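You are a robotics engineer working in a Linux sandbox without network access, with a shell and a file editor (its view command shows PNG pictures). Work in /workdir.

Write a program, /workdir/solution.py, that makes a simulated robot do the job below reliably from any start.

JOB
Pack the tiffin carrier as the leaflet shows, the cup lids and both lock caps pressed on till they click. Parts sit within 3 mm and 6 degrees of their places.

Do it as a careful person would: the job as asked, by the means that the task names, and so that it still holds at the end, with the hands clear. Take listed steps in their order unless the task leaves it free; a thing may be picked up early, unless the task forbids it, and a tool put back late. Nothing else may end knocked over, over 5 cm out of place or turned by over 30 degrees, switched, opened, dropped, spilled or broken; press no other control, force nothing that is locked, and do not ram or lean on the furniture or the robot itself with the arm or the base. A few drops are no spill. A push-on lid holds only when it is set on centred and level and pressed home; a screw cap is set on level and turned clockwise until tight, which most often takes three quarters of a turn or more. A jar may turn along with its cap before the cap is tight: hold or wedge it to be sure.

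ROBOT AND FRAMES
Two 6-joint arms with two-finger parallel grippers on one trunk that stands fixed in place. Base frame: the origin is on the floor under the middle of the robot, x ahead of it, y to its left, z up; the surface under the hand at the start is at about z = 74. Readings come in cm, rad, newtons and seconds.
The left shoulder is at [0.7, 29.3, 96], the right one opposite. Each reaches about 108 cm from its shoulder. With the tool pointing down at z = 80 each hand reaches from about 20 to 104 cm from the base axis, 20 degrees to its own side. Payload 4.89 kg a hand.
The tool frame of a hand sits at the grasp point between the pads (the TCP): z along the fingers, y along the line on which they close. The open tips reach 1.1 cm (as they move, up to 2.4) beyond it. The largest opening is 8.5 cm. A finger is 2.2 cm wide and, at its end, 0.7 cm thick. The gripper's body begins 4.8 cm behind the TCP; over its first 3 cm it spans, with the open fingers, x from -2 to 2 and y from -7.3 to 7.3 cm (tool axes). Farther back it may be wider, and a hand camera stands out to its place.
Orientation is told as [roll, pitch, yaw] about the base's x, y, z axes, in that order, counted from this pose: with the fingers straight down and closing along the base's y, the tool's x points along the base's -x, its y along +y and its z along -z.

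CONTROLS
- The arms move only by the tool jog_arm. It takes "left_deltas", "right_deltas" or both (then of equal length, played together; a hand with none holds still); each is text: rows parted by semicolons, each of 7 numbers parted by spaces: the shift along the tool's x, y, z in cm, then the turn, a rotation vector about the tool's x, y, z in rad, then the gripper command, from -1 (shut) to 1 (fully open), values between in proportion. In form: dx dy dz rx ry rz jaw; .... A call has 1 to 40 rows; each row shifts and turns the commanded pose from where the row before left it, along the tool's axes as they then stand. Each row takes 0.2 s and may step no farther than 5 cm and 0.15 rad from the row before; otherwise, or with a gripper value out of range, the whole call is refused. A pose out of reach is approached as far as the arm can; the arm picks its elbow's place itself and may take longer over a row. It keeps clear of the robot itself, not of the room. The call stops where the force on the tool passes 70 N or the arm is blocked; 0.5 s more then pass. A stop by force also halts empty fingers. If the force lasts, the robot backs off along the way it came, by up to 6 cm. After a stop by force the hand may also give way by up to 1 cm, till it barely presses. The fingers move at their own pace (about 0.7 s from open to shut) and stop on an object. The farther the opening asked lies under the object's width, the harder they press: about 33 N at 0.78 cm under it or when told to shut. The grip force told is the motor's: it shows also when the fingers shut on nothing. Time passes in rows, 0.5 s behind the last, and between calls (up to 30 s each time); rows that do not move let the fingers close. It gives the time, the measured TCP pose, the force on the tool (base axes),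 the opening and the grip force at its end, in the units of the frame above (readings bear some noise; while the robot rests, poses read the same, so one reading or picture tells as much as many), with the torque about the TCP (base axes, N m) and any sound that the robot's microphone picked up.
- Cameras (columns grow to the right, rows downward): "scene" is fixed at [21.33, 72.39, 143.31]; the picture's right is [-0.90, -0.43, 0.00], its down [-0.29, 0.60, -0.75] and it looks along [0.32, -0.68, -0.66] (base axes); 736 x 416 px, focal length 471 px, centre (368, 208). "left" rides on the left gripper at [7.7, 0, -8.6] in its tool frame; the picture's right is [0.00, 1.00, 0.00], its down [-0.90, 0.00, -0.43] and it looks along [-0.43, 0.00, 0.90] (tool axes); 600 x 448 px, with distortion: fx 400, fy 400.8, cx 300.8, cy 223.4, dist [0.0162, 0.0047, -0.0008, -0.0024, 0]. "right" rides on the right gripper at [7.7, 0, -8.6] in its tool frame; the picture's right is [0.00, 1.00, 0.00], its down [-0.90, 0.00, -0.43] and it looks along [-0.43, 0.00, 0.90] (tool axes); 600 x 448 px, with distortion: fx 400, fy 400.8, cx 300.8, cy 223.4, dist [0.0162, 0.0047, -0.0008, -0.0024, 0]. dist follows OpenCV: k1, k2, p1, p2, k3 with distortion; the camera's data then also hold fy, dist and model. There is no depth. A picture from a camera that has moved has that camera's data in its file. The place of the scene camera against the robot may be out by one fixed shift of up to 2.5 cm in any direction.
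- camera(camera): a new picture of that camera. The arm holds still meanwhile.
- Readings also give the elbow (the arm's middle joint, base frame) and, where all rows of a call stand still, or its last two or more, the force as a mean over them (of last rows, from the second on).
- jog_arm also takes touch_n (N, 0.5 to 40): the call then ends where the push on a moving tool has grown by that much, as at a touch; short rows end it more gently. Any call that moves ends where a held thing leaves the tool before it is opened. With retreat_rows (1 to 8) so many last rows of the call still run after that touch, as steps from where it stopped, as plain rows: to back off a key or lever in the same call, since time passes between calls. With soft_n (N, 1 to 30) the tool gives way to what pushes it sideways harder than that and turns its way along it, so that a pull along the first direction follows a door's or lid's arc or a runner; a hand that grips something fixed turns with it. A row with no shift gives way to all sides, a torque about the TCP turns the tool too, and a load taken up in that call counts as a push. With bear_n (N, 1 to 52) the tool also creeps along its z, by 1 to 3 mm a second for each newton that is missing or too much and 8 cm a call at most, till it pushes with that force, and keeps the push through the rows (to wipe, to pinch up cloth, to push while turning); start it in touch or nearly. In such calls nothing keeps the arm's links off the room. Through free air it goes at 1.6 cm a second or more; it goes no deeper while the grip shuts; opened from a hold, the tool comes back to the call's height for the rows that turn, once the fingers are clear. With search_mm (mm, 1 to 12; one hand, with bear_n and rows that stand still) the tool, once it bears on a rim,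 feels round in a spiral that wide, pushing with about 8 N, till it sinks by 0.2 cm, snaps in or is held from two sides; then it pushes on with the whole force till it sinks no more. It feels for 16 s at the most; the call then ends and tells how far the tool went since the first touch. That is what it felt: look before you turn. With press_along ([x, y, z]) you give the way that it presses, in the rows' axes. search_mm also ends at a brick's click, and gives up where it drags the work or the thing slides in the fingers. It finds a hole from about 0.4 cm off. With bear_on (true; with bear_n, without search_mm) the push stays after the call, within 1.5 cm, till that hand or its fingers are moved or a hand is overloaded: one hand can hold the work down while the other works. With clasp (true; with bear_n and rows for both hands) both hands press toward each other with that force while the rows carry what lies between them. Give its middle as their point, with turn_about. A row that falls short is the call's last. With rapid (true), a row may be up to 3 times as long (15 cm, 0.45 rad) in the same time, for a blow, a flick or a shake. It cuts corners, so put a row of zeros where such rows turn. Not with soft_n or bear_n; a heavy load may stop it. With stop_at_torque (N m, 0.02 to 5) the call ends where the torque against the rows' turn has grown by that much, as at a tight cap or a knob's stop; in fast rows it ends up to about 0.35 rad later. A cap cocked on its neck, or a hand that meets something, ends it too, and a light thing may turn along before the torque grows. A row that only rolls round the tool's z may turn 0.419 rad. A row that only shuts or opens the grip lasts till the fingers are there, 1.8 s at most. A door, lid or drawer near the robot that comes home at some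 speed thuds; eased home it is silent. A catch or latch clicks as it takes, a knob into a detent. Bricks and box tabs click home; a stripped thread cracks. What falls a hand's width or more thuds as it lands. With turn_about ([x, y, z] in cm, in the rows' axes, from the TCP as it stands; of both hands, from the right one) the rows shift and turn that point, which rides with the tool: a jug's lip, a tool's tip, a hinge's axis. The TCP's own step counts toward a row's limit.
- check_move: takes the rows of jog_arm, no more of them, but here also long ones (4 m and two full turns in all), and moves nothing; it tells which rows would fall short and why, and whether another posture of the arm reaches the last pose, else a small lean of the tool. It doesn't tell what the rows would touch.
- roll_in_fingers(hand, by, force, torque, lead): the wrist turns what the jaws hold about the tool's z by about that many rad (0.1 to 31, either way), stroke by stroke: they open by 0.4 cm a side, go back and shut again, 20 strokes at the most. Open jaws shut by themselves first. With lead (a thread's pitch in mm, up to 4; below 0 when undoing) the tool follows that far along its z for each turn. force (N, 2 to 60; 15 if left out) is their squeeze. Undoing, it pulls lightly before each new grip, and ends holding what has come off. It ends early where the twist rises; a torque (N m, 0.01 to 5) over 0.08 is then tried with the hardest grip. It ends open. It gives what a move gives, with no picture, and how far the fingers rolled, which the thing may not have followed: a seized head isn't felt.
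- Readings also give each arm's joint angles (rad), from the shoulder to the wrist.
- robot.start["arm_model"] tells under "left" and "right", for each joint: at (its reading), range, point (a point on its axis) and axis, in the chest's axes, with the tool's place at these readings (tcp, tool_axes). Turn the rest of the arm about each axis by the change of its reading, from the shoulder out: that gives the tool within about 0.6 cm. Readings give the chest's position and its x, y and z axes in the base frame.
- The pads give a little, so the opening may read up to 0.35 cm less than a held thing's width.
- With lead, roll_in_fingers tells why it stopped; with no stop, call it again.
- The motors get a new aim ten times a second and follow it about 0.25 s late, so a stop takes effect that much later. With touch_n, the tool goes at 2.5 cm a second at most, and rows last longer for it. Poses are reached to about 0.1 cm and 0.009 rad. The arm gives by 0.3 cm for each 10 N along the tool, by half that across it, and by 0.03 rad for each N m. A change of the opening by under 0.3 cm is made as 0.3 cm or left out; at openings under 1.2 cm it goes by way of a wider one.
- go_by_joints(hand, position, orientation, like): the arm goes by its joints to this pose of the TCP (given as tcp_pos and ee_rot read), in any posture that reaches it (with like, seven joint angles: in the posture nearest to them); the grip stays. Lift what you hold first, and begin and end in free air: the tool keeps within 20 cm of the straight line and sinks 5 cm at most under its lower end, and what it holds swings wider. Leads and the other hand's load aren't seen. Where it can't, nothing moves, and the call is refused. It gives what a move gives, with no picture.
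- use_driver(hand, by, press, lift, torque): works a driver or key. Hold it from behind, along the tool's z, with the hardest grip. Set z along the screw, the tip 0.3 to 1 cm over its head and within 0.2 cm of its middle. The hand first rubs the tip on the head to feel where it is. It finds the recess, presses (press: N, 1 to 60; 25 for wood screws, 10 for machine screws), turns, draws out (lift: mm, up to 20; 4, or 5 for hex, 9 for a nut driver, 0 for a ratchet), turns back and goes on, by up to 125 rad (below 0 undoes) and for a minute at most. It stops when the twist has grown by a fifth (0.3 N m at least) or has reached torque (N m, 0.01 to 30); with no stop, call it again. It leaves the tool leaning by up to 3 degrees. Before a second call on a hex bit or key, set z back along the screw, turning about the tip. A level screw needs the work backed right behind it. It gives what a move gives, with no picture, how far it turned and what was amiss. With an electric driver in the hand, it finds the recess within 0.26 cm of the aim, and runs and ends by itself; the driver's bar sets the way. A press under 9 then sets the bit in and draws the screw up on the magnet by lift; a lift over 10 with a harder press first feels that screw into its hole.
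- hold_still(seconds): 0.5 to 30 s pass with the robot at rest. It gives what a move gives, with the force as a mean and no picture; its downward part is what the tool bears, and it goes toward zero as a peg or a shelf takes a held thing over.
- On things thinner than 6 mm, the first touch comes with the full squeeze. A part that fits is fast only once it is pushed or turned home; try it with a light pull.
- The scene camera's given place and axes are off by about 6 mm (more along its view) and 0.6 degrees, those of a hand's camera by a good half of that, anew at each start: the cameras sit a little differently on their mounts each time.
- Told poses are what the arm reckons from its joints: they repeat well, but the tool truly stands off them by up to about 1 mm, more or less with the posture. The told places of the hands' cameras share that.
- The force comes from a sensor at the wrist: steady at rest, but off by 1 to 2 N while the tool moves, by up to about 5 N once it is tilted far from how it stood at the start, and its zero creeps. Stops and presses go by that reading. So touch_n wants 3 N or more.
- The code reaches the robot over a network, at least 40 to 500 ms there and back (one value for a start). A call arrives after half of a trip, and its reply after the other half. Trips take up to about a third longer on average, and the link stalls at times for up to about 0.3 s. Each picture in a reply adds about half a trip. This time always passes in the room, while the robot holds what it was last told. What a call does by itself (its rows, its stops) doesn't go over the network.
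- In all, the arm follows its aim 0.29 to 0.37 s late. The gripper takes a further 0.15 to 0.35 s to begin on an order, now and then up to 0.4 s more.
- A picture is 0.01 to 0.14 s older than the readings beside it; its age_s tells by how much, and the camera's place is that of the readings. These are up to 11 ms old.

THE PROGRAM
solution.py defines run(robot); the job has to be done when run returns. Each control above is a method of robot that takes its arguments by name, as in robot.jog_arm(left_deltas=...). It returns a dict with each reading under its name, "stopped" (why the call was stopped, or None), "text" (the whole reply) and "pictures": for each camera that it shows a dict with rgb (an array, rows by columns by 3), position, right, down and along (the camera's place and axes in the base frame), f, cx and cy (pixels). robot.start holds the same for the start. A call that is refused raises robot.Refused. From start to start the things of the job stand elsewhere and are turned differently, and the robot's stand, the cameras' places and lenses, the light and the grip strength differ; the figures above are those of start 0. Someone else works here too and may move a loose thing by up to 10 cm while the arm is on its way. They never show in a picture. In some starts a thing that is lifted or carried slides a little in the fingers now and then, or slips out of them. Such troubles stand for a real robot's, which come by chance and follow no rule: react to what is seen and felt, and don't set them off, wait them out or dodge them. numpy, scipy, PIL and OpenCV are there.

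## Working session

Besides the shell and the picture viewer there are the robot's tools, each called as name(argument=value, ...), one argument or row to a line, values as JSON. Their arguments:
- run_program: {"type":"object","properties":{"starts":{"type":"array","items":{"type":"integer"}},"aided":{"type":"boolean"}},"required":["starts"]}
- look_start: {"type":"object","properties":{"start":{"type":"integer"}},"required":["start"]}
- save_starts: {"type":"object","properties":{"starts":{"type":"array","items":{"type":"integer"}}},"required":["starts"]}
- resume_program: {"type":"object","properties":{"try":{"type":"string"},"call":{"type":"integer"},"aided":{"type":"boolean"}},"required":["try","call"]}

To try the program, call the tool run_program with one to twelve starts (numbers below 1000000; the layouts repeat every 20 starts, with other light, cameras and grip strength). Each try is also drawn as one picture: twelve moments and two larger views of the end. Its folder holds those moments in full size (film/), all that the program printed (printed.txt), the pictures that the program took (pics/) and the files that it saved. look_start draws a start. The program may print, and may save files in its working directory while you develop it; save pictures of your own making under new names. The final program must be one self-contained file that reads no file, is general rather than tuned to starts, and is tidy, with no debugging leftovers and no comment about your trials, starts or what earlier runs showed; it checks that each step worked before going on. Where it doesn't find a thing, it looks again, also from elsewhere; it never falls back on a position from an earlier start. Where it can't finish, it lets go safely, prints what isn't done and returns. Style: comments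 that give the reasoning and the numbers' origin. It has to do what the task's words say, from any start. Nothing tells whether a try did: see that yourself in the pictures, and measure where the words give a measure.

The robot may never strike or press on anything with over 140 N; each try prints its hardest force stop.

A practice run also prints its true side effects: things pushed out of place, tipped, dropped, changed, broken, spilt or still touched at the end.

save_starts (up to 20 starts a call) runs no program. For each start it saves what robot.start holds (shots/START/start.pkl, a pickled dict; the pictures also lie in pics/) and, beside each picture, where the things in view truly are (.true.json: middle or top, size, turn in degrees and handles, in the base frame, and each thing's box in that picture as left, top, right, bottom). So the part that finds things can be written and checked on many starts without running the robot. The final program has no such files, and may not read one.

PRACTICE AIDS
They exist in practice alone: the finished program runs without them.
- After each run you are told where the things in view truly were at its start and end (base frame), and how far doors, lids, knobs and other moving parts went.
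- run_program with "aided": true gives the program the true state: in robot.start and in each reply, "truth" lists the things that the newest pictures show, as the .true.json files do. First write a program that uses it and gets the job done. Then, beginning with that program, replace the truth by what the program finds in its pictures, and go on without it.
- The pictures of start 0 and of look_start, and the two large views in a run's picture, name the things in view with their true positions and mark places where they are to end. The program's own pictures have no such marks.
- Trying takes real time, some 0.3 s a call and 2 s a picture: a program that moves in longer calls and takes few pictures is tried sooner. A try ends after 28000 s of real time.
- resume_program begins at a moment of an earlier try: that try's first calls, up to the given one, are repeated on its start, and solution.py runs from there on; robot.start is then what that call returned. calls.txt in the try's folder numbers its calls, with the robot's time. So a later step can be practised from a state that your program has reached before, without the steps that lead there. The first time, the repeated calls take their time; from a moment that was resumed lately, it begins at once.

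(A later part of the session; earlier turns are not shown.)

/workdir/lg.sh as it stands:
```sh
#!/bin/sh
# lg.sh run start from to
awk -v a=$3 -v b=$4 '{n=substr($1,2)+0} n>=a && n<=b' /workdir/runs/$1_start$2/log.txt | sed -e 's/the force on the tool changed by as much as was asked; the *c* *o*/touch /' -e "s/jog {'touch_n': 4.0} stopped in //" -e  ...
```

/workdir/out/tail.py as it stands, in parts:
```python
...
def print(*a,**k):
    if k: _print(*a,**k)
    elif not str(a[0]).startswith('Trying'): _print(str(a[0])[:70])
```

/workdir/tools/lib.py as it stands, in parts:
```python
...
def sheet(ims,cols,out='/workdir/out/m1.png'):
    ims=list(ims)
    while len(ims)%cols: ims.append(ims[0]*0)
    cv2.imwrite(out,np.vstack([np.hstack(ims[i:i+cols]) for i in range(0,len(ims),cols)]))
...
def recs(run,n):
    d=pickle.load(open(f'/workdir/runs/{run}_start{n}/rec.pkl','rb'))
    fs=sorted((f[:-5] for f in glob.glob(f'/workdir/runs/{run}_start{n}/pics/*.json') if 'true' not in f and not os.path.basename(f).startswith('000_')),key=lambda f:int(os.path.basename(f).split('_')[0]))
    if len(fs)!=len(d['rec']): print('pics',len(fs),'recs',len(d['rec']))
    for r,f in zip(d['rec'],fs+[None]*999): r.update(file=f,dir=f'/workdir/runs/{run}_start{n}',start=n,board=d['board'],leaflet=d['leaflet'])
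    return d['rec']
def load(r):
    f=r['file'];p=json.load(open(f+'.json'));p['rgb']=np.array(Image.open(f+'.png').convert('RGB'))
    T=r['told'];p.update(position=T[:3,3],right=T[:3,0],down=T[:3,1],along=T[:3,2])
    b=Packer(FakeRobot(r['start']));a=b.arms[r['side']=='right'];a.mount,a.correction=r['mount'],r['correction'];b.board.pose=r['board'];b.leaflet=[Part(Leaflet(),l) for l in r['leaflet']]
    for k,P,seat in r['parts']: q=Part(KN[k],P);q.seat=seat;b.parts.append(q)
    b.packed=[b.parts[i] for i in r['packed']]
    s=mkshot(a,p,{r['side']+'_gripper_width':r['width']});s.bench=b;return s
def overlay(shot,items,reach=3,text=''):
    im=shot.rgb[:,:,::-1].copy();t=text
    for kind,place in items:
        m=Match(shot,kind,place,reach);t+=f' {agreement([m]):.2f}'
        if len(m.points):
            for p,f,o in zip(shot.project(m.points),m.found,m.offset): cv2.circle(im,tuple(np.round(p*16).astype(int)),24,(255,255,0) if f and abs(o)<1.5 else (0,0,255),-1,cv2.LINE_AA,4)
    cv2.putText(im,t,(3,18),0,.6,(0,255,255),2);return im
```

run_program(
  starts=[305,320,321,322,323,324,326,327],
  aided=true,
)

```text
start 305: the program ran to its end; ended at 2060 s after 748 calls; force stops 0; side effects: tf vadai0 on the floor; picture: runs/044_start305/film.png
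truly, at the start (base frame, cm): tiffin frame middle [70.0, 3.5, 84.4], turned -89.0 degrees; green tiffin tier middle [78.1, 45.7, 77.6], turned -85.0 degrees; cream tiffin tier middle [73.6, 22.1, 77.6], turned 1.0 degrees; pink tiffin tier middle [74.5, -14.9, 77.6], turned 1.0 degrees; dhal cup middle [48.2, 43.5, 76.3], turned -5.0 degrees; dhal cup middle [51.7, 21.1, 76.5], turned 141.0 degrees; roti parcel middle [48.8, 11.2, 76.3], turned 83.0 degrees; roti parcel middle [60.9, 23.1, 76.6], turned -92.0 degrees; vadai fritter middle [53.1, -14.1, 76.1], turned -162.0 degrees; vadai fritter middle [61.1, -12.7, 76.1], turned -89.0 degrees; vadai fritter middle [61.4, -25.0, 76.1], turned -73.0 degrees; tiffin cover middle [75.9, -32.2, 76.6], turned -89.0 degrees; tiffin handle middle [55.0, 3.1, 78.8], turned -89.0 degrees; orange cup lid middle [65.5, 34.6, 75.8], turned 93.0 degrees; orange cup lid middle [49.8, 31.6, 75.8], turned -168.0 degrees; brass lock cap middle [50.3, -5.4, 75.8], turned 71.0 degrees
truly, at the end (base frame, cm): tiffin frame middle [70.0, 3.5, 84.4], turned -89.0 degrees; green tiffin tier middle [70.1, 3.5, 78.9], turned 91.0 degrees; cream tiffin tier middle [73.6, 22.1, 77.6], turned 1.0 degrees; pink tiffin tier middle [74.5, -14.9, 77.6], turned 1.0 degrees; dhal cup middle [67.1, -25.9, 77.4], turned -10.0 degrees; dhal cup middle [73.2, 3.2, 79.1], turned -132.0 degrees; roti parcel middle [48.5, 10.7, 76.3], turned 82.0 degrees; roti parcel middle [60.9, 23.1, 76.6], turned -92.0 degrees; vadai fritter middle [54.9, -13.1, 1.1], turned -57.0 degrees; vadai fritter middle [50.9, -28.8, 76.1], turned 103.0 degrees; vadai fritter middle [61.9, -12.1, 76.1], turned -84.0 degrees; vadai fritter middle [61.3, -25.4, 76.1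], turned -74.0 degrees; tiffin cover middle [75.9, -32.2, 76.6], turned -89.0 degrees; tiffin handle middle [55.0, 3.1, 78.8], turned -89.0 degrees; orange cup lid middle [65.5, 34.6, 75.8], turned 93.0 degrees; orange cup lid middle [49.8, 31.6, 75.8], turned -168.0 degrees
Giving up: the dhal cup could not be packed. Not packed: 2 dhal cup, 2

start 320: the program ran to its end; ended at 1819 s after 527 calls; force stops 0; side effects: none; picture: runs/044_start320/film.png
truly, at the start (base frame, cm): tiffin frame middle [69.5, -9.5, 84.4], turned -90.0 degrees; green tiffin tier middle [75.8, 35.0, 77.6], turned -22.0 degrees; cream tiffin tier middle [73.5, 9.0, 77.6], turned 0.0 degrees; pink tiffin tier middle [73.5, -28.0, 77.6], turned 0.0 degrees; dhal cup middle [60.5, 30.0, 76.5], turned -90.0 degrees; dhal cup middle [60.5, 21.5, 76.5], turned -90.0 degrees; roti parcel middle [57.5, 7.3, 76.6], turned 105.0 degrees; roti parcel middle [58.1, 43.8, 75.6], turned -123.0 degrees; vadai fritter middle [47.4, -25.7, 75.1], turned -90.0 degrees; vadai fritter middle [48.3, -41.0, 75.6], turned 12.0 degrees; vadai fritter middle [54.8, -25.1, 76.1], turned 36.0 degrees; vadai fritter middle [56.0, -40.7, 76.1], turned 155.0 degrees; tiffin cover middle [74.5, -45.3, 76.6], turned -90.0 degrees; tiffin handle middle [54.5, -9.5, 78.8], turned -90.0 degrees; orange cup lid middle [53.3, 30.0, 75.8], turned -90.0 degrees; orange cup lid middle [53.3, 21.0, 75.8], turned -90.0 degrees
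truly, at the end (base frame, cm): tiffin frame middle [69.5, -9.5, 84.4], turned -90.0 degrees; green tiffin tier middle [69.4, -9.4, 78.9], turned -90.0 degrees; cream tiffin tier middle [73.5, 9.0, 77.6], turned 0.0 degrees; pink tiffin tier middle [73.5, -28.0, 77.6], turned 0.0 degrees; dhal cup middle [61.7, 18.3, 76.5], turned -2.0 degrees; dhal cup middle [72.8, -9.4, 78.3], turned -137.0 degrees; roti parcel middle [57.5, 7.3, 76.6], turned 105.0 degrees; roti parcel middle [58.1, 43.8, 75.6], turned -123.0 degrees; vadai fritter middle [47.4, -25.7, 75.1], turned -90.0 degrees; vadai fritter middle [48.3, -41.0, 75.6], turned 12.0 degrees; vadai fritter middle [54.8, -25.1, 76.1], turned 36.0 degrees; vadai fritter middle [56.0, -40.7, 76.1], turned 155.0 degrees; tiffin cover middle [74.5, -45.3, 76.6], turned -90.0 degrees; tiffin handle middle [54.5, -9.5, 78.8], turned -90.0 degrees; orange cup lid middle [53.3, 30.0, 75.8], turned -90.0 degrees; orange cup lid middle [53.3, 21.0, 75.8], turned -90.0 degrees
Giving up: the dhal cup could not be packed. Not packed: 1 dhal cup, 2

start 321: the program ran to its end; ended at 1792 s after 564 calls; force stops 0; side effects: none; picture: runs/044_start321/film.png
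truly, at the start (base frame, cm): tiffin frame middle [69.5, -4.5, 84.4], turned -90.0 degrees; green tiffin tier middle [80.8, 37.7, 77.6], turned -51.0 degrees; cream tiffin tier middle [72.2, 15.2, 77.6], turned 96.0 degrees; pink tiffin tier middle [73.5, -23.0, 77.6], turned 0.0 degrees; dhal cup middle [57.7, 38.9, 76.5], turned -170.0 degrees; dhal cup middle [52.8, 10.5, 76.5], turned 168.0 degrees; roti parcel middle [52.3, 21.7, 76.6], turned -180.0 degrees; roti parcel middle [60.7, 14.0, 76.6], turned -90.0 degrees; vadai fritter middle [56.3, -45.7, 76.1], turned -61.0 degrees; vadai fritter middle [58.7, -30.0, 76.1], turned -88.0 degrees; vadai fritter middle [60.2, -20.5, 76.1], turned -90.0 degrees; vadai fritter middle [82.5, -11.3, 76.1], turned -109.0 degrees; tiffin cover middle [74.5, -40.3, 76.6], turned -90.0 degrees; tiffin handle middle [54.5, -4.5, 78.8], turned -90.0 degrees; orange cup lid middle [49.3, 38.2, 75.4], turned -41.0 degrees; orange cup lid middle [52.9, 28.6, 75.8], turned 84.0 degrees
truly, at the end (base frame, cm): tiffin frame middle [69.5, -4.5, 84.4], turned -90.0 degrees; green tiffin tier middle [69.4, -4.4, 78.9], turned -90.0 degrees; cream tiffin tier middle [72.2, 15.2, 77.6], turned 96.0 degrees; pink tiffin tier middle [73.5, -23.0, 77.6], turned 0.0 degrees; dhal cup middle [72.7, -4.5, 78.3], turned 174.0 degrees; dhal cup middle [69.1, -1.3, 79.1], turned -55.0 degrees; roti parcel middle [52.3, 21.7, 76.6], turned -180.0 degrees; roti parcel middle [60.7, 14.0, 76.6], turned -90.0 degrees; vadai fritter middle [56.3, -45.7, 76.1], turned -61.0 degrees; vadai fritter middle [58.7, -30.0, 76.1], turned -88.0 degrees; vadai fritter middle [60.2, -20.5, 76.1], turned -90.0 degrees; vadai fritter middle [82.5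, -11.3, 76.1], turned -109.0 degrees; tiffin cover middle [74.5, -40.3, 76.6], turned -90.0 degrees; tiffin handle middle [54.5, -4.5, 78.8], turned -90.0 degrees; orange cup lid middle [49.3, 38.2, 75.4], turned -41.0 degrees; brass lock cap middle [49.7, -42.7, 75.8], turned 26.0 degrees
Giving up: the dhal cup could not be packed. Not packed: 1 dhal cup, 2

start 322: the program ran to its end; ended at 829 s after 184 calls; force stops 0; side effects: none; picture: runs/044_start322/film.png
truly, at the start (base frame, cm): tiffin frame middle [82.5, -7.8, 84.4], turned 173.0 degrees; green tiffin tier middle [90.2, 35.2, 77.5], turned -89.0 degrees; cream tiffin tier middle [88.5, 9.0, 77.6], turned 0.0 degrees; pink tiffin tier middle [88.5, -28.0, 77.6], turned 0.0 degrees; dhal cup middle [76.6, 33.3, 76.5], turned 26.0 degrees; dhal cup middle [77.2, 21.0, 76.5], turned 116.0 degrees; roti parcel middle [66.7, 6.0, 76.6], turned 57.0 degrees; roti parcel middle [75.7, 9.0, 76.6], turned -90.0 degrees; vadai fritter middle [68.0, -25.5, 76.1], turned -90.0 degrees; vadai fritter middle [73.9, -25.8, 76.1], turned 89.0 degrees; vadai fritter middle [96.7, -48.2, 76.1], turned -55.0 degrees; vadai fritter middle [67.9, -49.5, 76.1], turned 77.0 degrees; tiffin cover middle [84.7, -44.4, 76.6], turned 90.0 degrees; tiffin handle middle [69.5, -9.5, 78.8], turned -90.0 degrees; orange cup lid middle [64.3, 39.3, 74.8], turned 166.0 degrees; orange cup lid middle [68.0, 24.0, 75.8], turned 170.0 degrees
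truly, at the end (base frame, cm): tiffin frame middle [82.6, -7.7, 84.4], turned 173.0 degrees; green tiffin tier middle [82.6, -7.7, 78.9], turned 173.0 degrees; cream tiffin tier middle [88.5, 9.0, 77.6], turned 0.0 degrees; pink tiffin tier middle [88.5, -28.0, 77.6], turned 0.0 degrees; dhal cup middle [82.2, -10.9, 78.9], turned 67.0 degrees; dhal cup middle [77.2, 21.0, 76.5], turned 116.0 degrees; roti parcel middle [66.7, 6.0, 76.6], turned 57.0 degrees; roti parcel middle [75.7, 9.0, 76.6], turned -90.0 degrees; vadai fritter middle [68.0, -25.5, 76.1], turned -90.0 degrees; vadai fritter middle [73.9, -25.8, 76.1], turned 89.0 degrees; vadai fritter middle [96.7, -48.2, 76.1], turned -55.0 degrees; vadai fritter middle [67.9, -49.5, 76.1], turned 77.0 degrees; tiffin cover middle [84.7, -44.4, 76.6], turned 90.0 degrees; tiffin handle middle [69.5, -9.5, 78.8], turned -90.0 degrees; orange cup lid middle [64.3, 39.3, 74.8], turned 166.0 degrees; orange cup lid middle [68.0, 24.0, 75.8], turned 170.0 degrees
Giving up: the dhal cup could not be packed. Not packed: 2 dhal cup, 2

start 323: the program ran to its end; ended at 1485 s after 445 calls; force stops 0; side effects: none; picture: runs/044_start323/film.png
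truly, at the start (base frame, cm): tiffin frame middle [82.7, -12.4, 84.4], turned -10.0 degrees; green tiffin tier middle [83.5, 26.0, 77.6], turned 0.0 degrees; cream tiffin tier middle [83.5, 9.0, 77.6], turned 0.0 degrees; pink tiffin tier middle [84.8, -29.7, 77.6], turned 178.0 degrees; dhal cup middle [79.8, 40.8, 75.5], turned -54.0 degrees; dhal cup middle [70.5, 21.5, 76.5], turned -90.0 degrees; roti parcel middle [60.0, 10.8, 76.6], turned -54.0 degrees; roti parcel middle [69.8, 7.4, 76.6], turned 79.0 degrees; vadai fritter middle [62.1, -43.9, 76.1], turned -31.0 degrees; vadai fritter middle [61.5, -51.5, 76.1], turned 105.0 degrees; vadai fritter middle [70.2, -25.5, 76.1], turned -90.0 degrees; vadai fritter middle [73.4, -41.5, 76.1], turned -154.0 degrees; tiffin cover middle [84.5, -45.3, 76.6], turned -90.0 degrees; tiffin handle middle [64.5, -9.5, 78.8], turned -90.0 degrees; orange cup lid middle [63.3, 30.0, 75.8], turned -90.0 degrees; orange cup lid middle [63.3, 21.0, 75.8], turned -90.0 degrees
truly, at the end (base frame, cm): tiffin frame middle [82.8, -12.4, 84.4], turned -10.0 degrees; green tiffin tier middle [82.8, -12.4, 78.9], turned -11.0 degrees; cream tiffin tier middle [83.5, 9.0, 77.6], turned 0.0 degrees; pink tiffin tier middle [84.8, -29.7, 77.6], turned 178.0 degrees; dhal cup middle [83.4, -9.2, 78.3], turned -34.0 degrees; dhal cup middle [86.3, -13.2, 79.1], turned -81.0 degrees; roti parcel middle [60.0, 10.8, 76.6], turned -54.0 degrees; roti parcel middle [69.8, 7.4, 76.6], turned 79.0 degrees; vadai fritter middle [62.1, -43.9, 76.1], turned -31.0 degrees; vadai fritter middle [61.5, -51.5, 76.1], turned 105.0 degrees; vadai fritter middle [70.2, -25.5, 76.1], turned -90.0 degrees; vadai fritter middle [73.4, -41.5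, 76.1], turned -154.0 degrees; tiffin cover middle [84.5, -45.3, 76.6], turned -90.0 degrees; tiffin handle middle [64.5, -9.5, 78.8], turned -90.0 degrees; orange cup lid middle [63.3, 30.0, 75.8], turned -90.0 degrees; orange cup lid middle [63.3, 21.0, 75.8], turned -90.0 degrees
Giving up: the dhal cup could not be packed. Not packed: 1 dhal cup, 2

start 324: the program ran to its end; ended at 1553 s after 398 calls; force stops 0; side effects: none; picture: runs/044_start324/film.png
truly, at the start (base frame, cm): tiffin frame middle [77.5, -6.1, 84.4], turned -10.0 degrees; green tiffin tier middle [86.5, 33.4, 77.6], turned 140.0 degrees; cream tiffin tier middle [83.5, 14.0, 77.6], turned 0.0 degrees; pink tiffin tier middle [83.5, -23.0, 77.6], turned 0.0 degrees; dhal cup middle [70.5, 35.0, 76.5], turned -90.0 degrees; dhal cup middle [69.9, 47.1, 75.5], turned 106.0 degrees; roti parcel middle [64.0, 17.1, 76.6], turned 83.0 degrees; roti parcel middle [70.7, 14.0, 76.6], turned -90.0 degrees; vadai fritter middle [58.5, -2.0, 75.7], turned -136.0 degrees; vadai fritter middle [57.4, -40.2, 75.1], turned 92.0 degrees; vadai fritter middle [60.5, -20.7, 76.1], turned -113.0 degrees; vadai fritter middle [58.4, -30.2, 75.7], turned -71.0 degrees; tiffin cover middle [84.5, -40.3, 76.6], turned -90.0 degrees; tiffin handle middle [64.5, -4.5, 78.8], turned -90.0 degrees; orange cup lid middle [58.5, 34.4, 75.5], turned 177.0 degrees; orange cup lid middle [68.5, 27.9, 75.8], turned 176.0 degrees
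truly, at the end (base frame, cm): tiffin frame middle [77.5, -6.1, 84.4], turned -10.0 degrees; green tiffin tier middle [77.4, -6.1, 78.9], turned 170.0 degrees; cream tiffin tier middle [83.5, 14.0, 77.6], turned 0.0 degrees; pink tiffin tier middle [83.5, -23.0, 77.6], turned 0.0 degrees; dhal cup middle [76.9, -9.3, 78.3], turned 141.0 degrees; roti parcel middle [64.0, 17.1, 76.6], turned 83.0 degrees; roti parcel middle [70.7, 14.0, 76.6], turned -90.0 degrees; vadai fritter middle [58.5, -2.0, 75.7], turned -136.0 degrees; vadai fritter middle [57.4, -40.2, 75.1], turned 92.0 degrees; vadai fritter middle [60.5, -20.7, 76.1], turned -113.0 degrees; vadai fritter middle [58.4, -30.2, 75.7], turned -71.0 degrees; tiffin cover middle [84.5, -40.3, 76.6], turned -90.0 degrees; tiffin handle middle [64.5, -4.5, 78.8], turned -90.0 degrees; orange cup lid middle [78.0, -2.9, 79.6], turned 70.0 degrees; orange cup lid middle [81.9, 17.1, 76.3], turned 65.0 degrees; brass lock cap middle [74.9, -36.8, 75.8], turned 153.0 degrees
Giving up: the cup lid could not be packed. Not packed: 1 cup lid, 1 c

start 326: the program ran to its end; ended at 1326 s after 405 calls; force stops 0; side effects: none; picture: runs/044_start326/film.png
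truly, at the start (base frame, cm): tiffin frame middle [79.5, 5.5, 84.4], turned -90.0 degrees; green tiffin tier middle [85.5, 43.6, 77.6], turned 53.0 degrees; cream tiffin tier middle [83.5, 24.0, 77.6], turned 0.0 degrees; pink tiffin tier middle [83.5, -13.0, 77.6], turned 0.0 degrees; dhal cup middle [63.4, 33.7, 76.5], turned 6.0 degrees; dhal cup middle [70.5, 36.5, 76.5], turned -90.0 degrees; roti parcel middle [63.5, 24.0, 76.6], turned -90.0 degrees; roti parcel middle [70.7, 24.0, 76.6], turned -90.0 degrees; vadai fritter middle [58.4, -23.2, 75.6], turned -86.0 degrees; vadai fritter middle [60.2, -33.2, 76.1], turned 160.0 degrees; vadai fritter middle [59.8, 6.3, 76.1], turned -96.0 degrees; vadai fritter middle [57.4, -4.3, 75.1], turned 37.0 degrees; tiffin cover middle [84.5, -30.3, 76.6], turned -90.0 degrees; tiffin handle middle [64.5, 5.5, 78.8], turned -90.0 degrees; orange cup lid middle [67.5, 48.4, 75.8], turned 85.0 degrees; orange cup lid middle [66.1, 58.2, 74.8], turned 83.0 degrees
truly, at the end (base frame, cm): tiffin frame middle [79.5, 5.5, 84.4], turned -90.0 degrees; green tiffin tier middle [79.4, 5.5, 78.9], turned -90.0 degrees; cream tiffin tier middle [83.5, 24.0, 77.6], turned 0.0 degrees; pink tiffin tier middle [83.5, -13.0, 77.6], turned 0.0 degrees; dhal cup middle [82.8, 5.5, 78.3], turned 4.0 degrees; dhal cup middle [75.8, 5.8, 79.1], turned -108.0 degrees; roti parcel middle [63.5, 24.0, 76.6], turned -90.0 degrees; roti parcel middle [70.7, 24.0, 76.6], turned -90.0 degrees; vadai fritter middle [58.4, -23.2, 75.6], turned -86.0 degrees; vadai fritter middle [60.2, -33.2, 76.1], turned 160.0 degrees; vadai fritter middle [59.8, 6.3, 76.1], turned -96.0 degrees; vadai fritter middle [57.4, -4.3, 75.1], turned 37.0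 degrees; tiffin cover middle [84.5, -30.3, 76.6], turned -90.0 degrees; tiffin handle middle [64.5, 5.5, 78.8], turned -90.0 degrees; orange cup lid middle [67.5, 48.4, 75.8], turned 85.0 degrees; orange cup lid middle [66.1, 58.2, 74.8], turned 83.0 degrees
Giving up: the dhal cup could not be packed. Not packed: 1 dhal cup, 2

start 327: the program ran to its end; ended at 2157 s after 973 calls; force stops 0; side effects: none; picture: runs/044_start327/film.png
truly, at the start (base frame, cm): tiffin frame middle [75.1, -3.8, 84.4], turned -89.0 degrees; green tiffin tier middle [78.4, 31.7, 77.6], turned 1.0 degrees; cream tiffin tier middle [82.2, 16.0, 77.6], turned -3.0 degrees; pink tiffin tier middle [79.4, -22.3, 77.6], turned 1.0 degrees; dhal cup middle [65.3, 35.5, 76.5], turned -89.0 degrees; dhal cup middle [65.5, 27.0, 76.5], turned -89.0 degrees; roti parcel middle [55.7, 15.7, 76.6], turned 36.0 degrees; roti parcel middle [66.8, 16.8, 76.6], turned -138.0 degrees; vadai fritter middle [53.6, -1.6, 75.6], turned -64.0 degrees; vadai fritter middle [56.5, -32.6, 76.1], turned -84.0 degrees; vadai fritter middle [59.0, -24.2, 76.1], turned 171.0 degrees; vadai fritter middle [66.2, -27.5, 76.1], turned -89.0 degrees; tiffin cover middle [80.7, -39.5, 76.6], turned -89.0 degrees; tiffin handle middle [60.1, -4.1, 78.8], turned -89.0 degrees; orange cup lid middle [56.3, 41.0, 75.4], turned 161.0 degrees; orange cup lid middle [54.8, 25.9, 75.8], turned -66.0 degrees
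truly, at the end (base frame, cm): tiffin frame middle [75.1, -3.9, 84.4], turned -89.0 degrees; green tiffin tier middle [75.2, -4.0, 78.9], turned 91.0 degrees; cream tiffin tier middle [82.2, 16.0, 77.6], turned -3.0 degrees; pink tiffin tier middle [79.4, -22.3, 77.6], turned 1.0 degrees; dhal cup middle [78.7, -4.4, 79.4], turned -112.0 degrees; dhal cup middle [67.1, 25.9, 76.5], turned -93.0 degrees; roti parcel middle [55.7, 15.7, 76.6], turned 36.0 degrees; roti parcel middle [66.8, 16.8, 76.6], turned -138.0 degrees; vadai fritter middle [53.6, -1.6, 75.6], turned -64.0 degrees; vadai fritter middle [56.5, -32.6, 76.1], turned -84.0 degrees; vadai fritter middle [59.0, -24.2, 76.1], turned 171.0 degrees; vadai fritter middle [66.2, -27.5, 76.1], turned -89.0 degrees; tiffin cover middle [80.7, -39.5, 76.6], turned -89.0 degrees; tiffin handle middle [60.1, -4.1, 78.8], turned -89.0 degrees; orange cup lid middle [56.3, 41.0, 75.4], turned 161.0 degrees; orange cup lid middle [54.8, 25.9, 75.8], turned -66.0 degrees
Giving up: the dhal cup could not be packed. Not packed: 2 dhal cup, 2
```

```bash
cd /workdir; for s in 305 320 321 322 323 324 326 327; do echo "== $s"; ./lg.sh 044 $s 80 9999 150 | awk '/=== DROP/{f=1} f' | grep -vE "ATTEMPT|carrier sc|find_carrier|! (attempt|carry)|left [0-9]|row [0-9]|picked| hold |search" | sed -e 's/dhal cup //' -e 's/ [0-9]*s\]/]/' | head -16; done
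```

```text
== 305
[97] === DROP over green tier [-4.25 -4.2 10.06]
[105] measure None
[109] measure None
[147] measure [48.12 43.55 76.2] sc 0.88 tilt 24 err[-0.08 0.05 -0.1] tilt 24/25
[147] carry left cost 6.9 g1.5 pick 1.2/6.40 put 4.2/5.70 lean 6,18 to [73.29 3.62 76.73]
[162] ! check_hold the is not seen in the fingers
[162] unload
[162] put_down
[165] ! check_hold the is not seen in the fingers
[180] measure [48.29 43.54 76.34] sc 0.88 tilt 28 err[-0.11 0.14 0.04] tilt 28/28
[180] carry left cost 7.0 g1.5 pick 0.4/6.40 put 5.1/5.70 lean 10,18 to [73.32 3.65 76.74]
[228] unload
[228] put_down
[245] measure [48.43 43.55 76.4] sc 0.86 tilt 33 err[-0.07 0.05 0.] tilt 33/33
[245] carry left cost 7.4 g2.0 pick 0.3/6.40 put 5.1/5.70 lean 9,24 to [73.3 3.62 76.72]
[295] unload
== 320
[96] === DROP over green tier [-0.12 5. 8.88]
[104] measure None
[108] measure None
[121] measure [60.38 21.43 76.55] sc 0.98 tilt 0 err[-0.12 -0.07 0.05] tilt 0/0
[121] carry right cost 1.8 g0.0 pick 0.0/6.40 put 1.8/5.70 lean 0,0 to [72.6 -9.52 76.82]
[140] measure [72.65 -9.52 78.34] sc 0.89 tilt 0 err[-0.15 -0.12 0.04] tilt 0/0
[140] sits True [0.02 0.01 -0.01]
[145] measure None
[149] measure None
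[164] looked into tiers [array([75.57, -25.75, 76.11])]
[168] measure None
[172] measure None
[186] looked into tiers []
[221] measure None
[225] measure None
[240] looked into tiers []
== 321
[123] === DROP over green tier [1.83 5.33 10.94]
[131] measure None
[135] measure None
[148] measure [57.63 38.96 76.42] sc 0.97 tilt 0 err[-0.07 0.06 -0.08] tilt 0/0
[148] carry left cost 1.9 g0.0 pick 0.0/6.40 put 1.9/5.70 lean 0,0 to [72.65 -4.37 76.72]
[197] measure [72.6 -4.29 78.27] sc 0.93 tilt 0 err[-0.1 0.01 -0.03] tilt 0/0
[197] sits True [0.11 0.17 0.05]
[202] measure None
[206] measure None
[220] looked into tiers [array([68.83, -0.14, 79.1])]
[225] measure [68.88 0.04 78.92] sc 0.61 tilt 85 err[-0.12 0.14 -0.28] tilt 85/86
[225] sits False [4.46 -2.68 0.85]
[225] coax
[230] jog {'bear_n': 3} None tcp [68.23, -0.93, 84.25] F [0.4, 0.3, 3.4] w 1.99
[236] measure [68.4 -0.31 79.01] sc 0.64 tilt 85 err[-0.1 -0.01 -0.19] tilt 85/86
[236] sits False [4.14 -2.22 0.89]
== 322
[98] === DROP over green tier [-3.13 4.51 7.3]
[108] measure None
[113] measure None
[126] measure [77.27 21.08 76.56] sc 0.98 tilt 0 err[0.07 0.08 0.06] tilt 0/0
[126] plan_relay
[126] ! plan_relay no hand can bring the to its place
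[131] measure [77.22 21.02 76.46] sc 0.95 tilt 0 err[0.02 0.02 -0.04] tilt 0/0
[131] plan_relay
[131] ! plan_relay no hand can bring the to its place
[135] measure [77.23 21.01 76.5] sc 0.92 tilt 0 err[0.03 0.01 0.] tilt 0/0
[135] plan_relay
[135] ! plan_relay no hand can bring the to its place
[139] measure [77.23 21.01 76.45] sc 0.96 tilt 0 err[0.03 0.01 -0.05] tilt 0/0
[139] plan_relay
[139] ! plan_relay no hand can bring the to its place
[143] measure [77.23 21.01 76.45] sc 0.96 tilt 0 err[0.03 0.01 -0.05] tilt 0/0
== 323
[135] === DROP over green tier [3.34 3.26 10.85]
[144] measure None
[150] measure None
[159] measure [79.85 40.79 75.49] sc 0.97 tilt 0 err[0.05 -0.01 -0.01] tilt 0/0
[159] plan_relay
[159] carry left cost 0.1 g0.0 pick 0.0/6.40 put 0.0/6.40 lean 0,0 to [62.64 -23.55 75.]
[166] put_down
[183] measure [62.7 -23.61 76.69] sc 0.89 tilt 0 err[-0. -0.11 0.19] tilt 0/0
[183] carry right cost 2.6 g0.0 pick 0.0/6.40 put 2.6/5.70 lean 0,0 to [83.55 -9.22 76.94]
[218] measure [83.44 -9.28 78.52] sc 0.98 tilt 0 err[0.04 -0.18 0.22] tilt 0/0
[218] sits True [0.09 0.1 0.06]
[222] measure [101.41 -1.28 79.02] sc 0.58 tilt 85 err[14.61 12.02 -0.18] tilt 85/86
[222] plan_relay
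[222] carry left cost 7.0 g4.0 pick 2.7/6.40 put 0.2/6.40 lean 50,50 to [61.14 -23.55 77.25]
[223] ! pick the right arm was stopped: it fell short
[227] measure None
== 324
[99] === DROP over green tier [1.85 -4.41 10.71]
[107] measure [78.01 -2.85 78.16] sc 0.89 tilt 0 err[0.01 0.05 -0.14] tilt 0/0
[116] measure [78.11 -2.89 78.38] sc 0.86 tilt 0 err[0.11 0.01 0.08] tilt 0/0
[116] sits True [0.1 0.05 0.04]
[125] measure [70.49 34.98 76.39] sc 0.84 tilt 0 err[-0.01 -0.02 -0.11] tilt 0/0
[125] carry left cost 5.0 g0.0 pick 0.0/6.40 put 4.9/5.70 lean 0,0 to [76.9 -9.27 76.7]
[135] === DROP over green tier [-0.04 5.71 8.87]
[143] measure None
[147] measure None
[156] measure None
[160] measure None
[174] looked into tiers [array([76.84, -9.92, 79.21])]
[178] measure [76.85 -9.88 79.25] sc 0.65 tilt 85 err[0.15 0.02 0.05] tilt 85/86
[178] sits False [0.09 0.59 0.9]
[178] plan_relay
[178] carry left cost 9.8 g4.0 pick 4.6/6.40 put 1.2/6.40 lean 40,45 to [68.57 -18.54 75.]
== 326
[97] === DROP over green tier [-0.89 5.73 11.18]
[106] measure None
[110] measure None
[122] measure [63.37 33.75 76.35] sc 0.93 tilt 0 err[-0.03 0.05 -0.15] tilt 0/0
[122] carry left cost 2.7 g0.0 pick 0.0/6.40 put 2.7/5.70 lean 0,0 to [82.65 5.61 76.65]
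[142] measure [82.78 5.64 78.15] sc 0.84 tilt 0 err[-0.02 0.04 -0.15] tilt 0/0
[142] sits True [0.03 -0.02 0.01]
[147] measure None
[151] measure None
[164] looked into tiers [array([78.05, 9.02, 78.66])]
[169] measure [78. 9.02 78.73] sc 0.66 tilt 166 err[-0.1 0.02 0.03] tilt 166/168
[169] sits False [3.44 -1.88 0.52]
[169] coax
[174] jog {'bear_n': 3} None tcp [77.04, 8.27, 83.01] F [0.0, 1.2, 3.1] w 1.98
[181] measure [77.7 9. 78.67] sc 0.62 tilt 167 err[-0. 0. -0.13] tilt 167/168
[181] sits False [3.43 -1.58 0.52]
== 327
[96] === DROP over green tier [1.22 -4.21 8.49]
[104] measure None
[108] measure None
[120] measure [65.41 26.96 76.46] sc 0.96 tilt 0 err[-0.09 -0.04 -0.04] tilt 0/0
[120] carry left cost 3.2 g0.0 pick 0.0/6.40 put 3.2/5.70 lean 0,0 to [78.26 -3.74 76.73]
[167] unload
[167] put_down
[183] measure [65.67 26.79 76.47] sc 0.97 tilt 0 err[-0.03 -0.01 -0.03] tilt 0/0
[183] carry left cost 3.8 g0.5 pick 0.0/6.40 put 3.2/5.70 lean 6,6 to [78.26 -3.78 76.75]
[190] ! pick the slipped out of the fingers
[198] measure [65.6 26.49 76.46] sc 0.95 tilt 0 err[-0.1 -0.01 -0.04] tilt 0/0
[207] measure [65.63 26.42 76.55] sc 0.97 tilt 0 err[-0.07 -0.08 0.05] tilt 0/0
[207] carry right cost 4.3 g0.5 pick 0.6/6.40 put 3.2/5.70 lean 6,6 to [78.3 -3.92 76.84]
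[254] unload
[254] put_down
[270] measure [65.6 26.54 76.49] sc 0.97 tilt 0 err[-0.1 0.04 -0.01] tilt 0/0
```

```bash
cd /workdir; f(){ ./lg.sh 044 $1 $2 $3 150 | grep -vE "ATTEMPT|carrier sc|find_carrier|! (attempt|carry)|left [0-9]|row [0-9]|search" | sed -e 's/dhal cup //' -e 's/ [0-9]*s\]/]/'; }; echo == 305; f 305 296 9999 | grep -v "measure None" | cut -c1-120| head -44; echo == 324; f 324 215 9999 | cut -c1-120 | head -34;  echo == 320; f 320 240 9999 | grep -v "measure None" | cut -c1-120 | head -14
```

```text
== 305
[298] hold [-0.02 -0. -0.18][-0. -0. -0.] sc 0.58 was err[-0.2 0.09 -0.2] tilt 33/42 now err[-0.21 0.09 -0.02] tilt 33/4
[312] measure [48.48 43.39 76.43] sc 0.81 tilt 37 err[-0.02 -0.01 -0.07] tilt 37/38
[312] plan_relay
[312] carry left cost 5.4 g4.0 pick 0.3/6.40 put 1.0/6.40 lean 9,45 to [52.32 22.16 75.]
[319] picked w 4.9 gf 17.5
[319] put_down
[321] hold [-0.13 0.01 0.03][-0. 0. 0.] sc 0.72 was err[-0.13 0.01 0.05] tilt 0/1 now err[-0.07 0.04 -0.06] tilt 0/1
[331] measure [52.33 22.18 76.47] sc 0.97 tilt 0 err[-0.07 0.08 -0.03] tilt 0/0
[331] carry left cost 1.9 g0.0 pick 0.0/6.40 put 1.9/5.70 lean 0,0 to [73.29 3.62 76.7]
[338] picked w 4.97 gf 17.8
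[347] measure [52.04 21.64 76.47] sc 0.98 tilt 0 err[-0.06 0.04 -0.03] tilt 0/0
[356] measure [51.94 21.56 76.54] sc 0.93 tilt 0 err[-0.16 -0.04 0.04] tilt 0/0
[356] carry right cost 1.9 g0.0 pick 0.0/6.40 put 1.9/5.70 lean 0,0 to [73.21 3.55 76.8]
[363] picked w 4.97 gf 18.1
[365] hold [0. -0.02 0.12][0. 0. 0.] sc 0.85 was err[-0.16 -0.02 0.06] tilt 0/0 now err[-0.16 -0.04 -0.06] tilt 0/0
[370] hold [-0. -0.01 0.16][-0. 0. 0.] sc 0.49 was err[-0.01 -0.07 -0.05] tilt 1/6 now err[-0.01 -0.08 -0.21] tilt 1/6
[375] hold [0. -0.01 0.05][-0. 0. 0.] sc 0.43 was err[0.03 -0.04 -0.23] tilt 0/7 now err[0.02 -0.05 -0.28] tilt 0/7
[380] ! check_hold the is not seen in the fingers
[380] unload
[380] put_down
[382] ! check_hold the is not seen in the fingers
[396] measure [51.68 21.45 76.41] sc 0.96 tilt 0 err[-0.02 0.05 -0.09] tilt 0/0
[396] carry left cost 3.1 g0.5 pick 0.0/6.40 put 2.6/5.70 lean 6,6 to [73.3 3.63 76.72]
[403] picked w 4.93 gf 18.0
[430] looked into tiers [array([41.06, -36.65, 77.41]), array([76.63, -17.34, 75.99])]
[452] looked into tiers [array([76.63, -17.34, 75.99])]
[508] looked into tiers [array([76.63, -17.34, 75.99])]
[560] looked into tiers [array([54.62, 16.83, 77.19]), array([76.54, -12.51, 75.85])]
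[565] measure [54.57 16.85 77.34] sc 0.81 tilt 89 err[-0.03 0.15 -0.06] tilt 89/86
[565] plan_relay
[565] carry left cost 6.3 g4.0 pick 1.4/6.40 put 0.9/6.40 lean 47,50 to [53.38 -18.34 77.25]
[572] picked w 4.93 gf 18.7
[572] put_down
[574] hold [-0.33 -0.02 0.27][-0.6 0. 0.5] sc 0.79 was err[-0.09 0.02 0.05] tilt 85/82 now err[-0.08 0.02 -0.38] tilt 85
[588] measure [53.86 -19.98 77.36] sc 0.86 tilt 89 err[-0.14 0.02 -0.04] tilt 89/86
[588] carry right cost 7.3 g2.0 pick 1.1/6.40 put 4.2/5.70 lean 65,24 to [73.19 3.56 76.8]
[595] picked w 4.97 gf 17.6
[598] hold [0.04 -0.01 0.09][0. -0. 0.] sc 0.52 was err[-0.28 -0.04 -0.03] tilt 0/4 now err[-0.28 -0.05 -0.13] tilt 0/4
[603] hold [-0.06 0. -0.12][0. 0. 0.] sc 0.63 was err[-0.14 0.02 -0.11] tilt 0/1 now err[-0.13 0.02 0.03] tilt 0/1
[608] hold [-0.06 0.02 -0.13][-0. 0. -0.] sc 0.43 was err[-0.07 0.04 0.08] tilt 0/4 now err[-0.07 0.06 0.23] tilt 0/4
[613] ! check_hold the is not seen in the fingers
[613] unload
[613] put_down
[616] hold [0.06 0. -0.03][-0. -0. 0.] sc 0.50 was err[-0.06 -0.16 -0.] tilt 88/94 now err[-0.06 -0.16 0.06] tilt 88/94
== 324
[220] picked w 4.97 gf 16.6
[220] put_down
[222] hold [0. -0.04 0.][0. 0. 0.1] sc 0.56 was err[0.14 0.02 0.15] tilt 0/3 now err[0.15 -0.02 0.14] tilt 0/3
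[236] measure [68.56 -18.52 76.57] sc 0.93 tilt 0 err[0.06 -0.02 0.07] tilt 0/0
[236] carry right cost 2.2 g0.0 pick 0.0/6.40 put 2.1/5.70 lean 0,0 to [76.99 -9.32 76.87]
[243] picked w 4.93 gf 18.1
[245] hold [0.01 -0.01 -0.05][-0. -0. -0.] sc 0.54 was err[0.16 -0.01 0.09] tilt 0/1 now err[0.17 -0.03 0.14] tilt 0/1
[256] measure [77.01 -9.34 78.36] sc 0.88 tilt 0 err[0.11 -0.04 0.06] tilt 0/0
[256] sits True [0.04 0.01 -0.03]
[266] measure cup lid [68.49 27.91 75.74] sc 0.91 tilt 0 err[-0.01 0.01 -0.06] tilt 0/0
[266] carry left cost 2.9 g0.0 pick 0.6/7.20 put 2.2/6.50 lean 0,0 to [78.02 -2.91 78.74]
[273] picked w 5.76 gf 26.1
[275] === DROP cup lid over cream tier [3.69 2.37 10.98]
[283] measure cup lid None
[287] measure cup lid None
[295] measure cup lid [58.44 34.4 75.31] sc 0.85 tilt 15 err[-0.06 -0. -0.19] tilt 15/16
[303] measure cup lid [58.56 34.43 75.43] sc 0.68 tilt 0 err[0.06 0.03 -0.07] tilt 0/16
[303] carry left cost 3.1 g0.0 pick 0.9/7.20 put 2.2/6.50 lean 0,0 to [78.03 -2.88 78.69]
[310] picked w 5.72 gf 21.8
[313] hold [-0.01 0.01 -0.18][0. 0. 0.] sc 0.62 was err[0.05 0.06 0.15] tilt 0/16 now err[0.06 0.05 0.33] tilt 0/16
[323] measure cup lid [78.04 -2.81 79.53] sc 0.83 tilt 0 err[0.04 0.09 -0.17] tilt 0/0
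[323] sits True [0.09 0.01 0.01]
[323] press
[328] jog {'bear_n': 14} None snap tcp [77.97, -2.85, 82.72] F [-1.1, 0.2, 13.5] w 2.02
[336] measure cup lid [81.92 17.16 76.16] sc 0.90 tilt 0 err[0.02 0.06 -0.14] tilt 0/180
[336] plan_relay
[336] ! plan_relay no hand can bring the cup lid to its place
[341] measure cup lid [81.93 17.18 76.23] sc 0.86 tilt 180 err[0.03 0.08 -0.07] tilt 180/180
[341] plan_relay
[341] ! plan_relay no hand can bring the cup lid to its place
[345] measure cup lid [81.91 17.14 76.22] sc 0.86 tilt 180 err[0.01 0.04 -0.08] tilt 180/180
[345] plan_relay
[345] ! plan_relay no hand can bring the cup lid to its place
[349] measure cup lid [81.9 17.14 76.25] sc 0.84 tilt 180 err[0. 0.04 -0.05] tilt 180/180
== 320
[240] looked into tiers []
[296] looked into tiers []
[323] looked into tiers [array([67.99, -9.88, 79.3])]
[331] measure [67.93 -9.71 78.92] sc 0.66 tilt 180 err[-0.07 -0.11 -0.08] tilt 180/180
[331] sits False [-0.17 -1.85 0.55]
[331] plan_relay
[331] carry right cost 0.8 g0.5 pick 0.2/6.18 put 0.0/6.18 lean 6,6 to [61.38 21.4 78.]
[335] ! pick the is no longer under the hand
[340] measure [67.91 -9.72 78.94] sc 0.63 tilt 180 err[-0.09 -0.12 -0.06] tilt 180/180
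[340] sits False [-0.18 -1.84 0.56]
[340] plan_relay
[340] carry right cost 1.6 g0.0 pick 1.6/6.18 put 0.0/6.18 lean 0,0 to [61.38 24.4 78.]
[344] ! pick the is no longer under the hand
[349] measure [67.9 -9.71 78.94] sc 0.63 tilt 180 err[-0.1 -0.11 -0.06] tilt 180/180
```

```bash
cd /workdir; export OMP_NUM_THREADS=1; python - <<'EOF'
import pickle,numpy as np
R=pickle.load(open('runs/044_start305/rec.pkl','rb'))['rec'];last=None
for r in R:
    v=sorted(tuple(t['centre']) for t in r['truth'] if 'vadai' in t['name'] and t['centre'][0]<57 and t['centre'][1]>-22)
    if v!=last and r['n']>500: print(r['n'],r['side'],r['where'][-3:],r['load'],v)
    last=v
EOF
./lg.sh 044 305 613 680 140 | grep -vE "ATTEMPT|carrier sc|find_carrier|! (attempt|carry)|search" | head -24
```

```text
644 right ['find', 'view_twice', 'view'] None [(54.9, -13.1, 1.1)]
[613 1646s] ! check_hold the dhal cup is not seen in the fingers
[613 1646s] unload
[613 1646s] put_down
[616 1659s] hold [0.06 0. -0.03][-0. -0. 0.] sc 0.50 was err[-0.06 -0.16 -0.] tilt 88/94 now err[-0.06 -0.16 0.06] tilt 88/94
[618 1666s] row 19 (right: touch tcp [53.87, -21.75, 78.4] F [-0.8, 1.3, -1.6] w 4.97
[618 1666s] left 0.45
[630 1697s] measure dhal cup [52.82 -19.48 77.39] sc 0.89 tilt 89 err[-0.18 0.02 -0.01] tilt 89/86
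[630 1697s] carry right cost 11.9 g2.0 pick 4.2/6.40 put 4.2/5.70 lean 65,24 to [73.21 3.57 76.79]
[637 1719s] picked w 4.97 gf 18.1
[638 1725s] jog {} stopped in row 17 (right: the held thing left the tool; the commanded pose is now th tcp [57.18, -12.59, 89.62] F [0.6, 0
[639 1727s] jog {} None thud tcp [57.17, -12.6, 89.63] F [0.4, 0.2, -0.6] w 5.51
[646 1743s] measure dhal cup None
[650 1751s] measure dhal cup None
[665 1800s] looked into tiers [array([76.54, -12.51, 75.85])]
[673 1824s] measure dhal cup None
[677 1834s] measure dhal cup None
```

```bash
cd /workdir; export OMP_NUM_THREADS=1; cat > tools/z6.py <<'EOF'
exec(open('/workdir/tools/lib.py').read())
R=recs('044',305)
ims=[]
for r in R:
    if 616<=r['n']<=650:
        s=load(r);print(r['n'],[(t['centre'],t['tilt']) for t in r['truth'] if 'vadai' in t['name'] and t['centre'][0]<57 and t['centre'][1]>-22])
        ims.append(cv2.resize(overlay(s,[],text=str(r['n'])),(400,299)))
sheet(ims[:8],4)
EOF
python tools/z6.py
```

```text
616 [([53.1, -14.1, 76.1], 0)]
624 [([53.1, -14.1, 76.1], 0)]
626 [([53.1, -14.1, 76.1], 0)]
628 [([53.1, -14.1, 76.1], 0)]
630 [([53.1, -14.1, 76.1], 0)]
633 [([53.1, -14.1, 76.1], 0)]
644 [([54.9, -13.1, 1.1], 0)]
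646 [([54.9, -13.1, 1.1], 0)]
648 [([54.9, -13.1, 1.1], 0)]
650 [([54.9, -13.1, 1.1], 0)]
```

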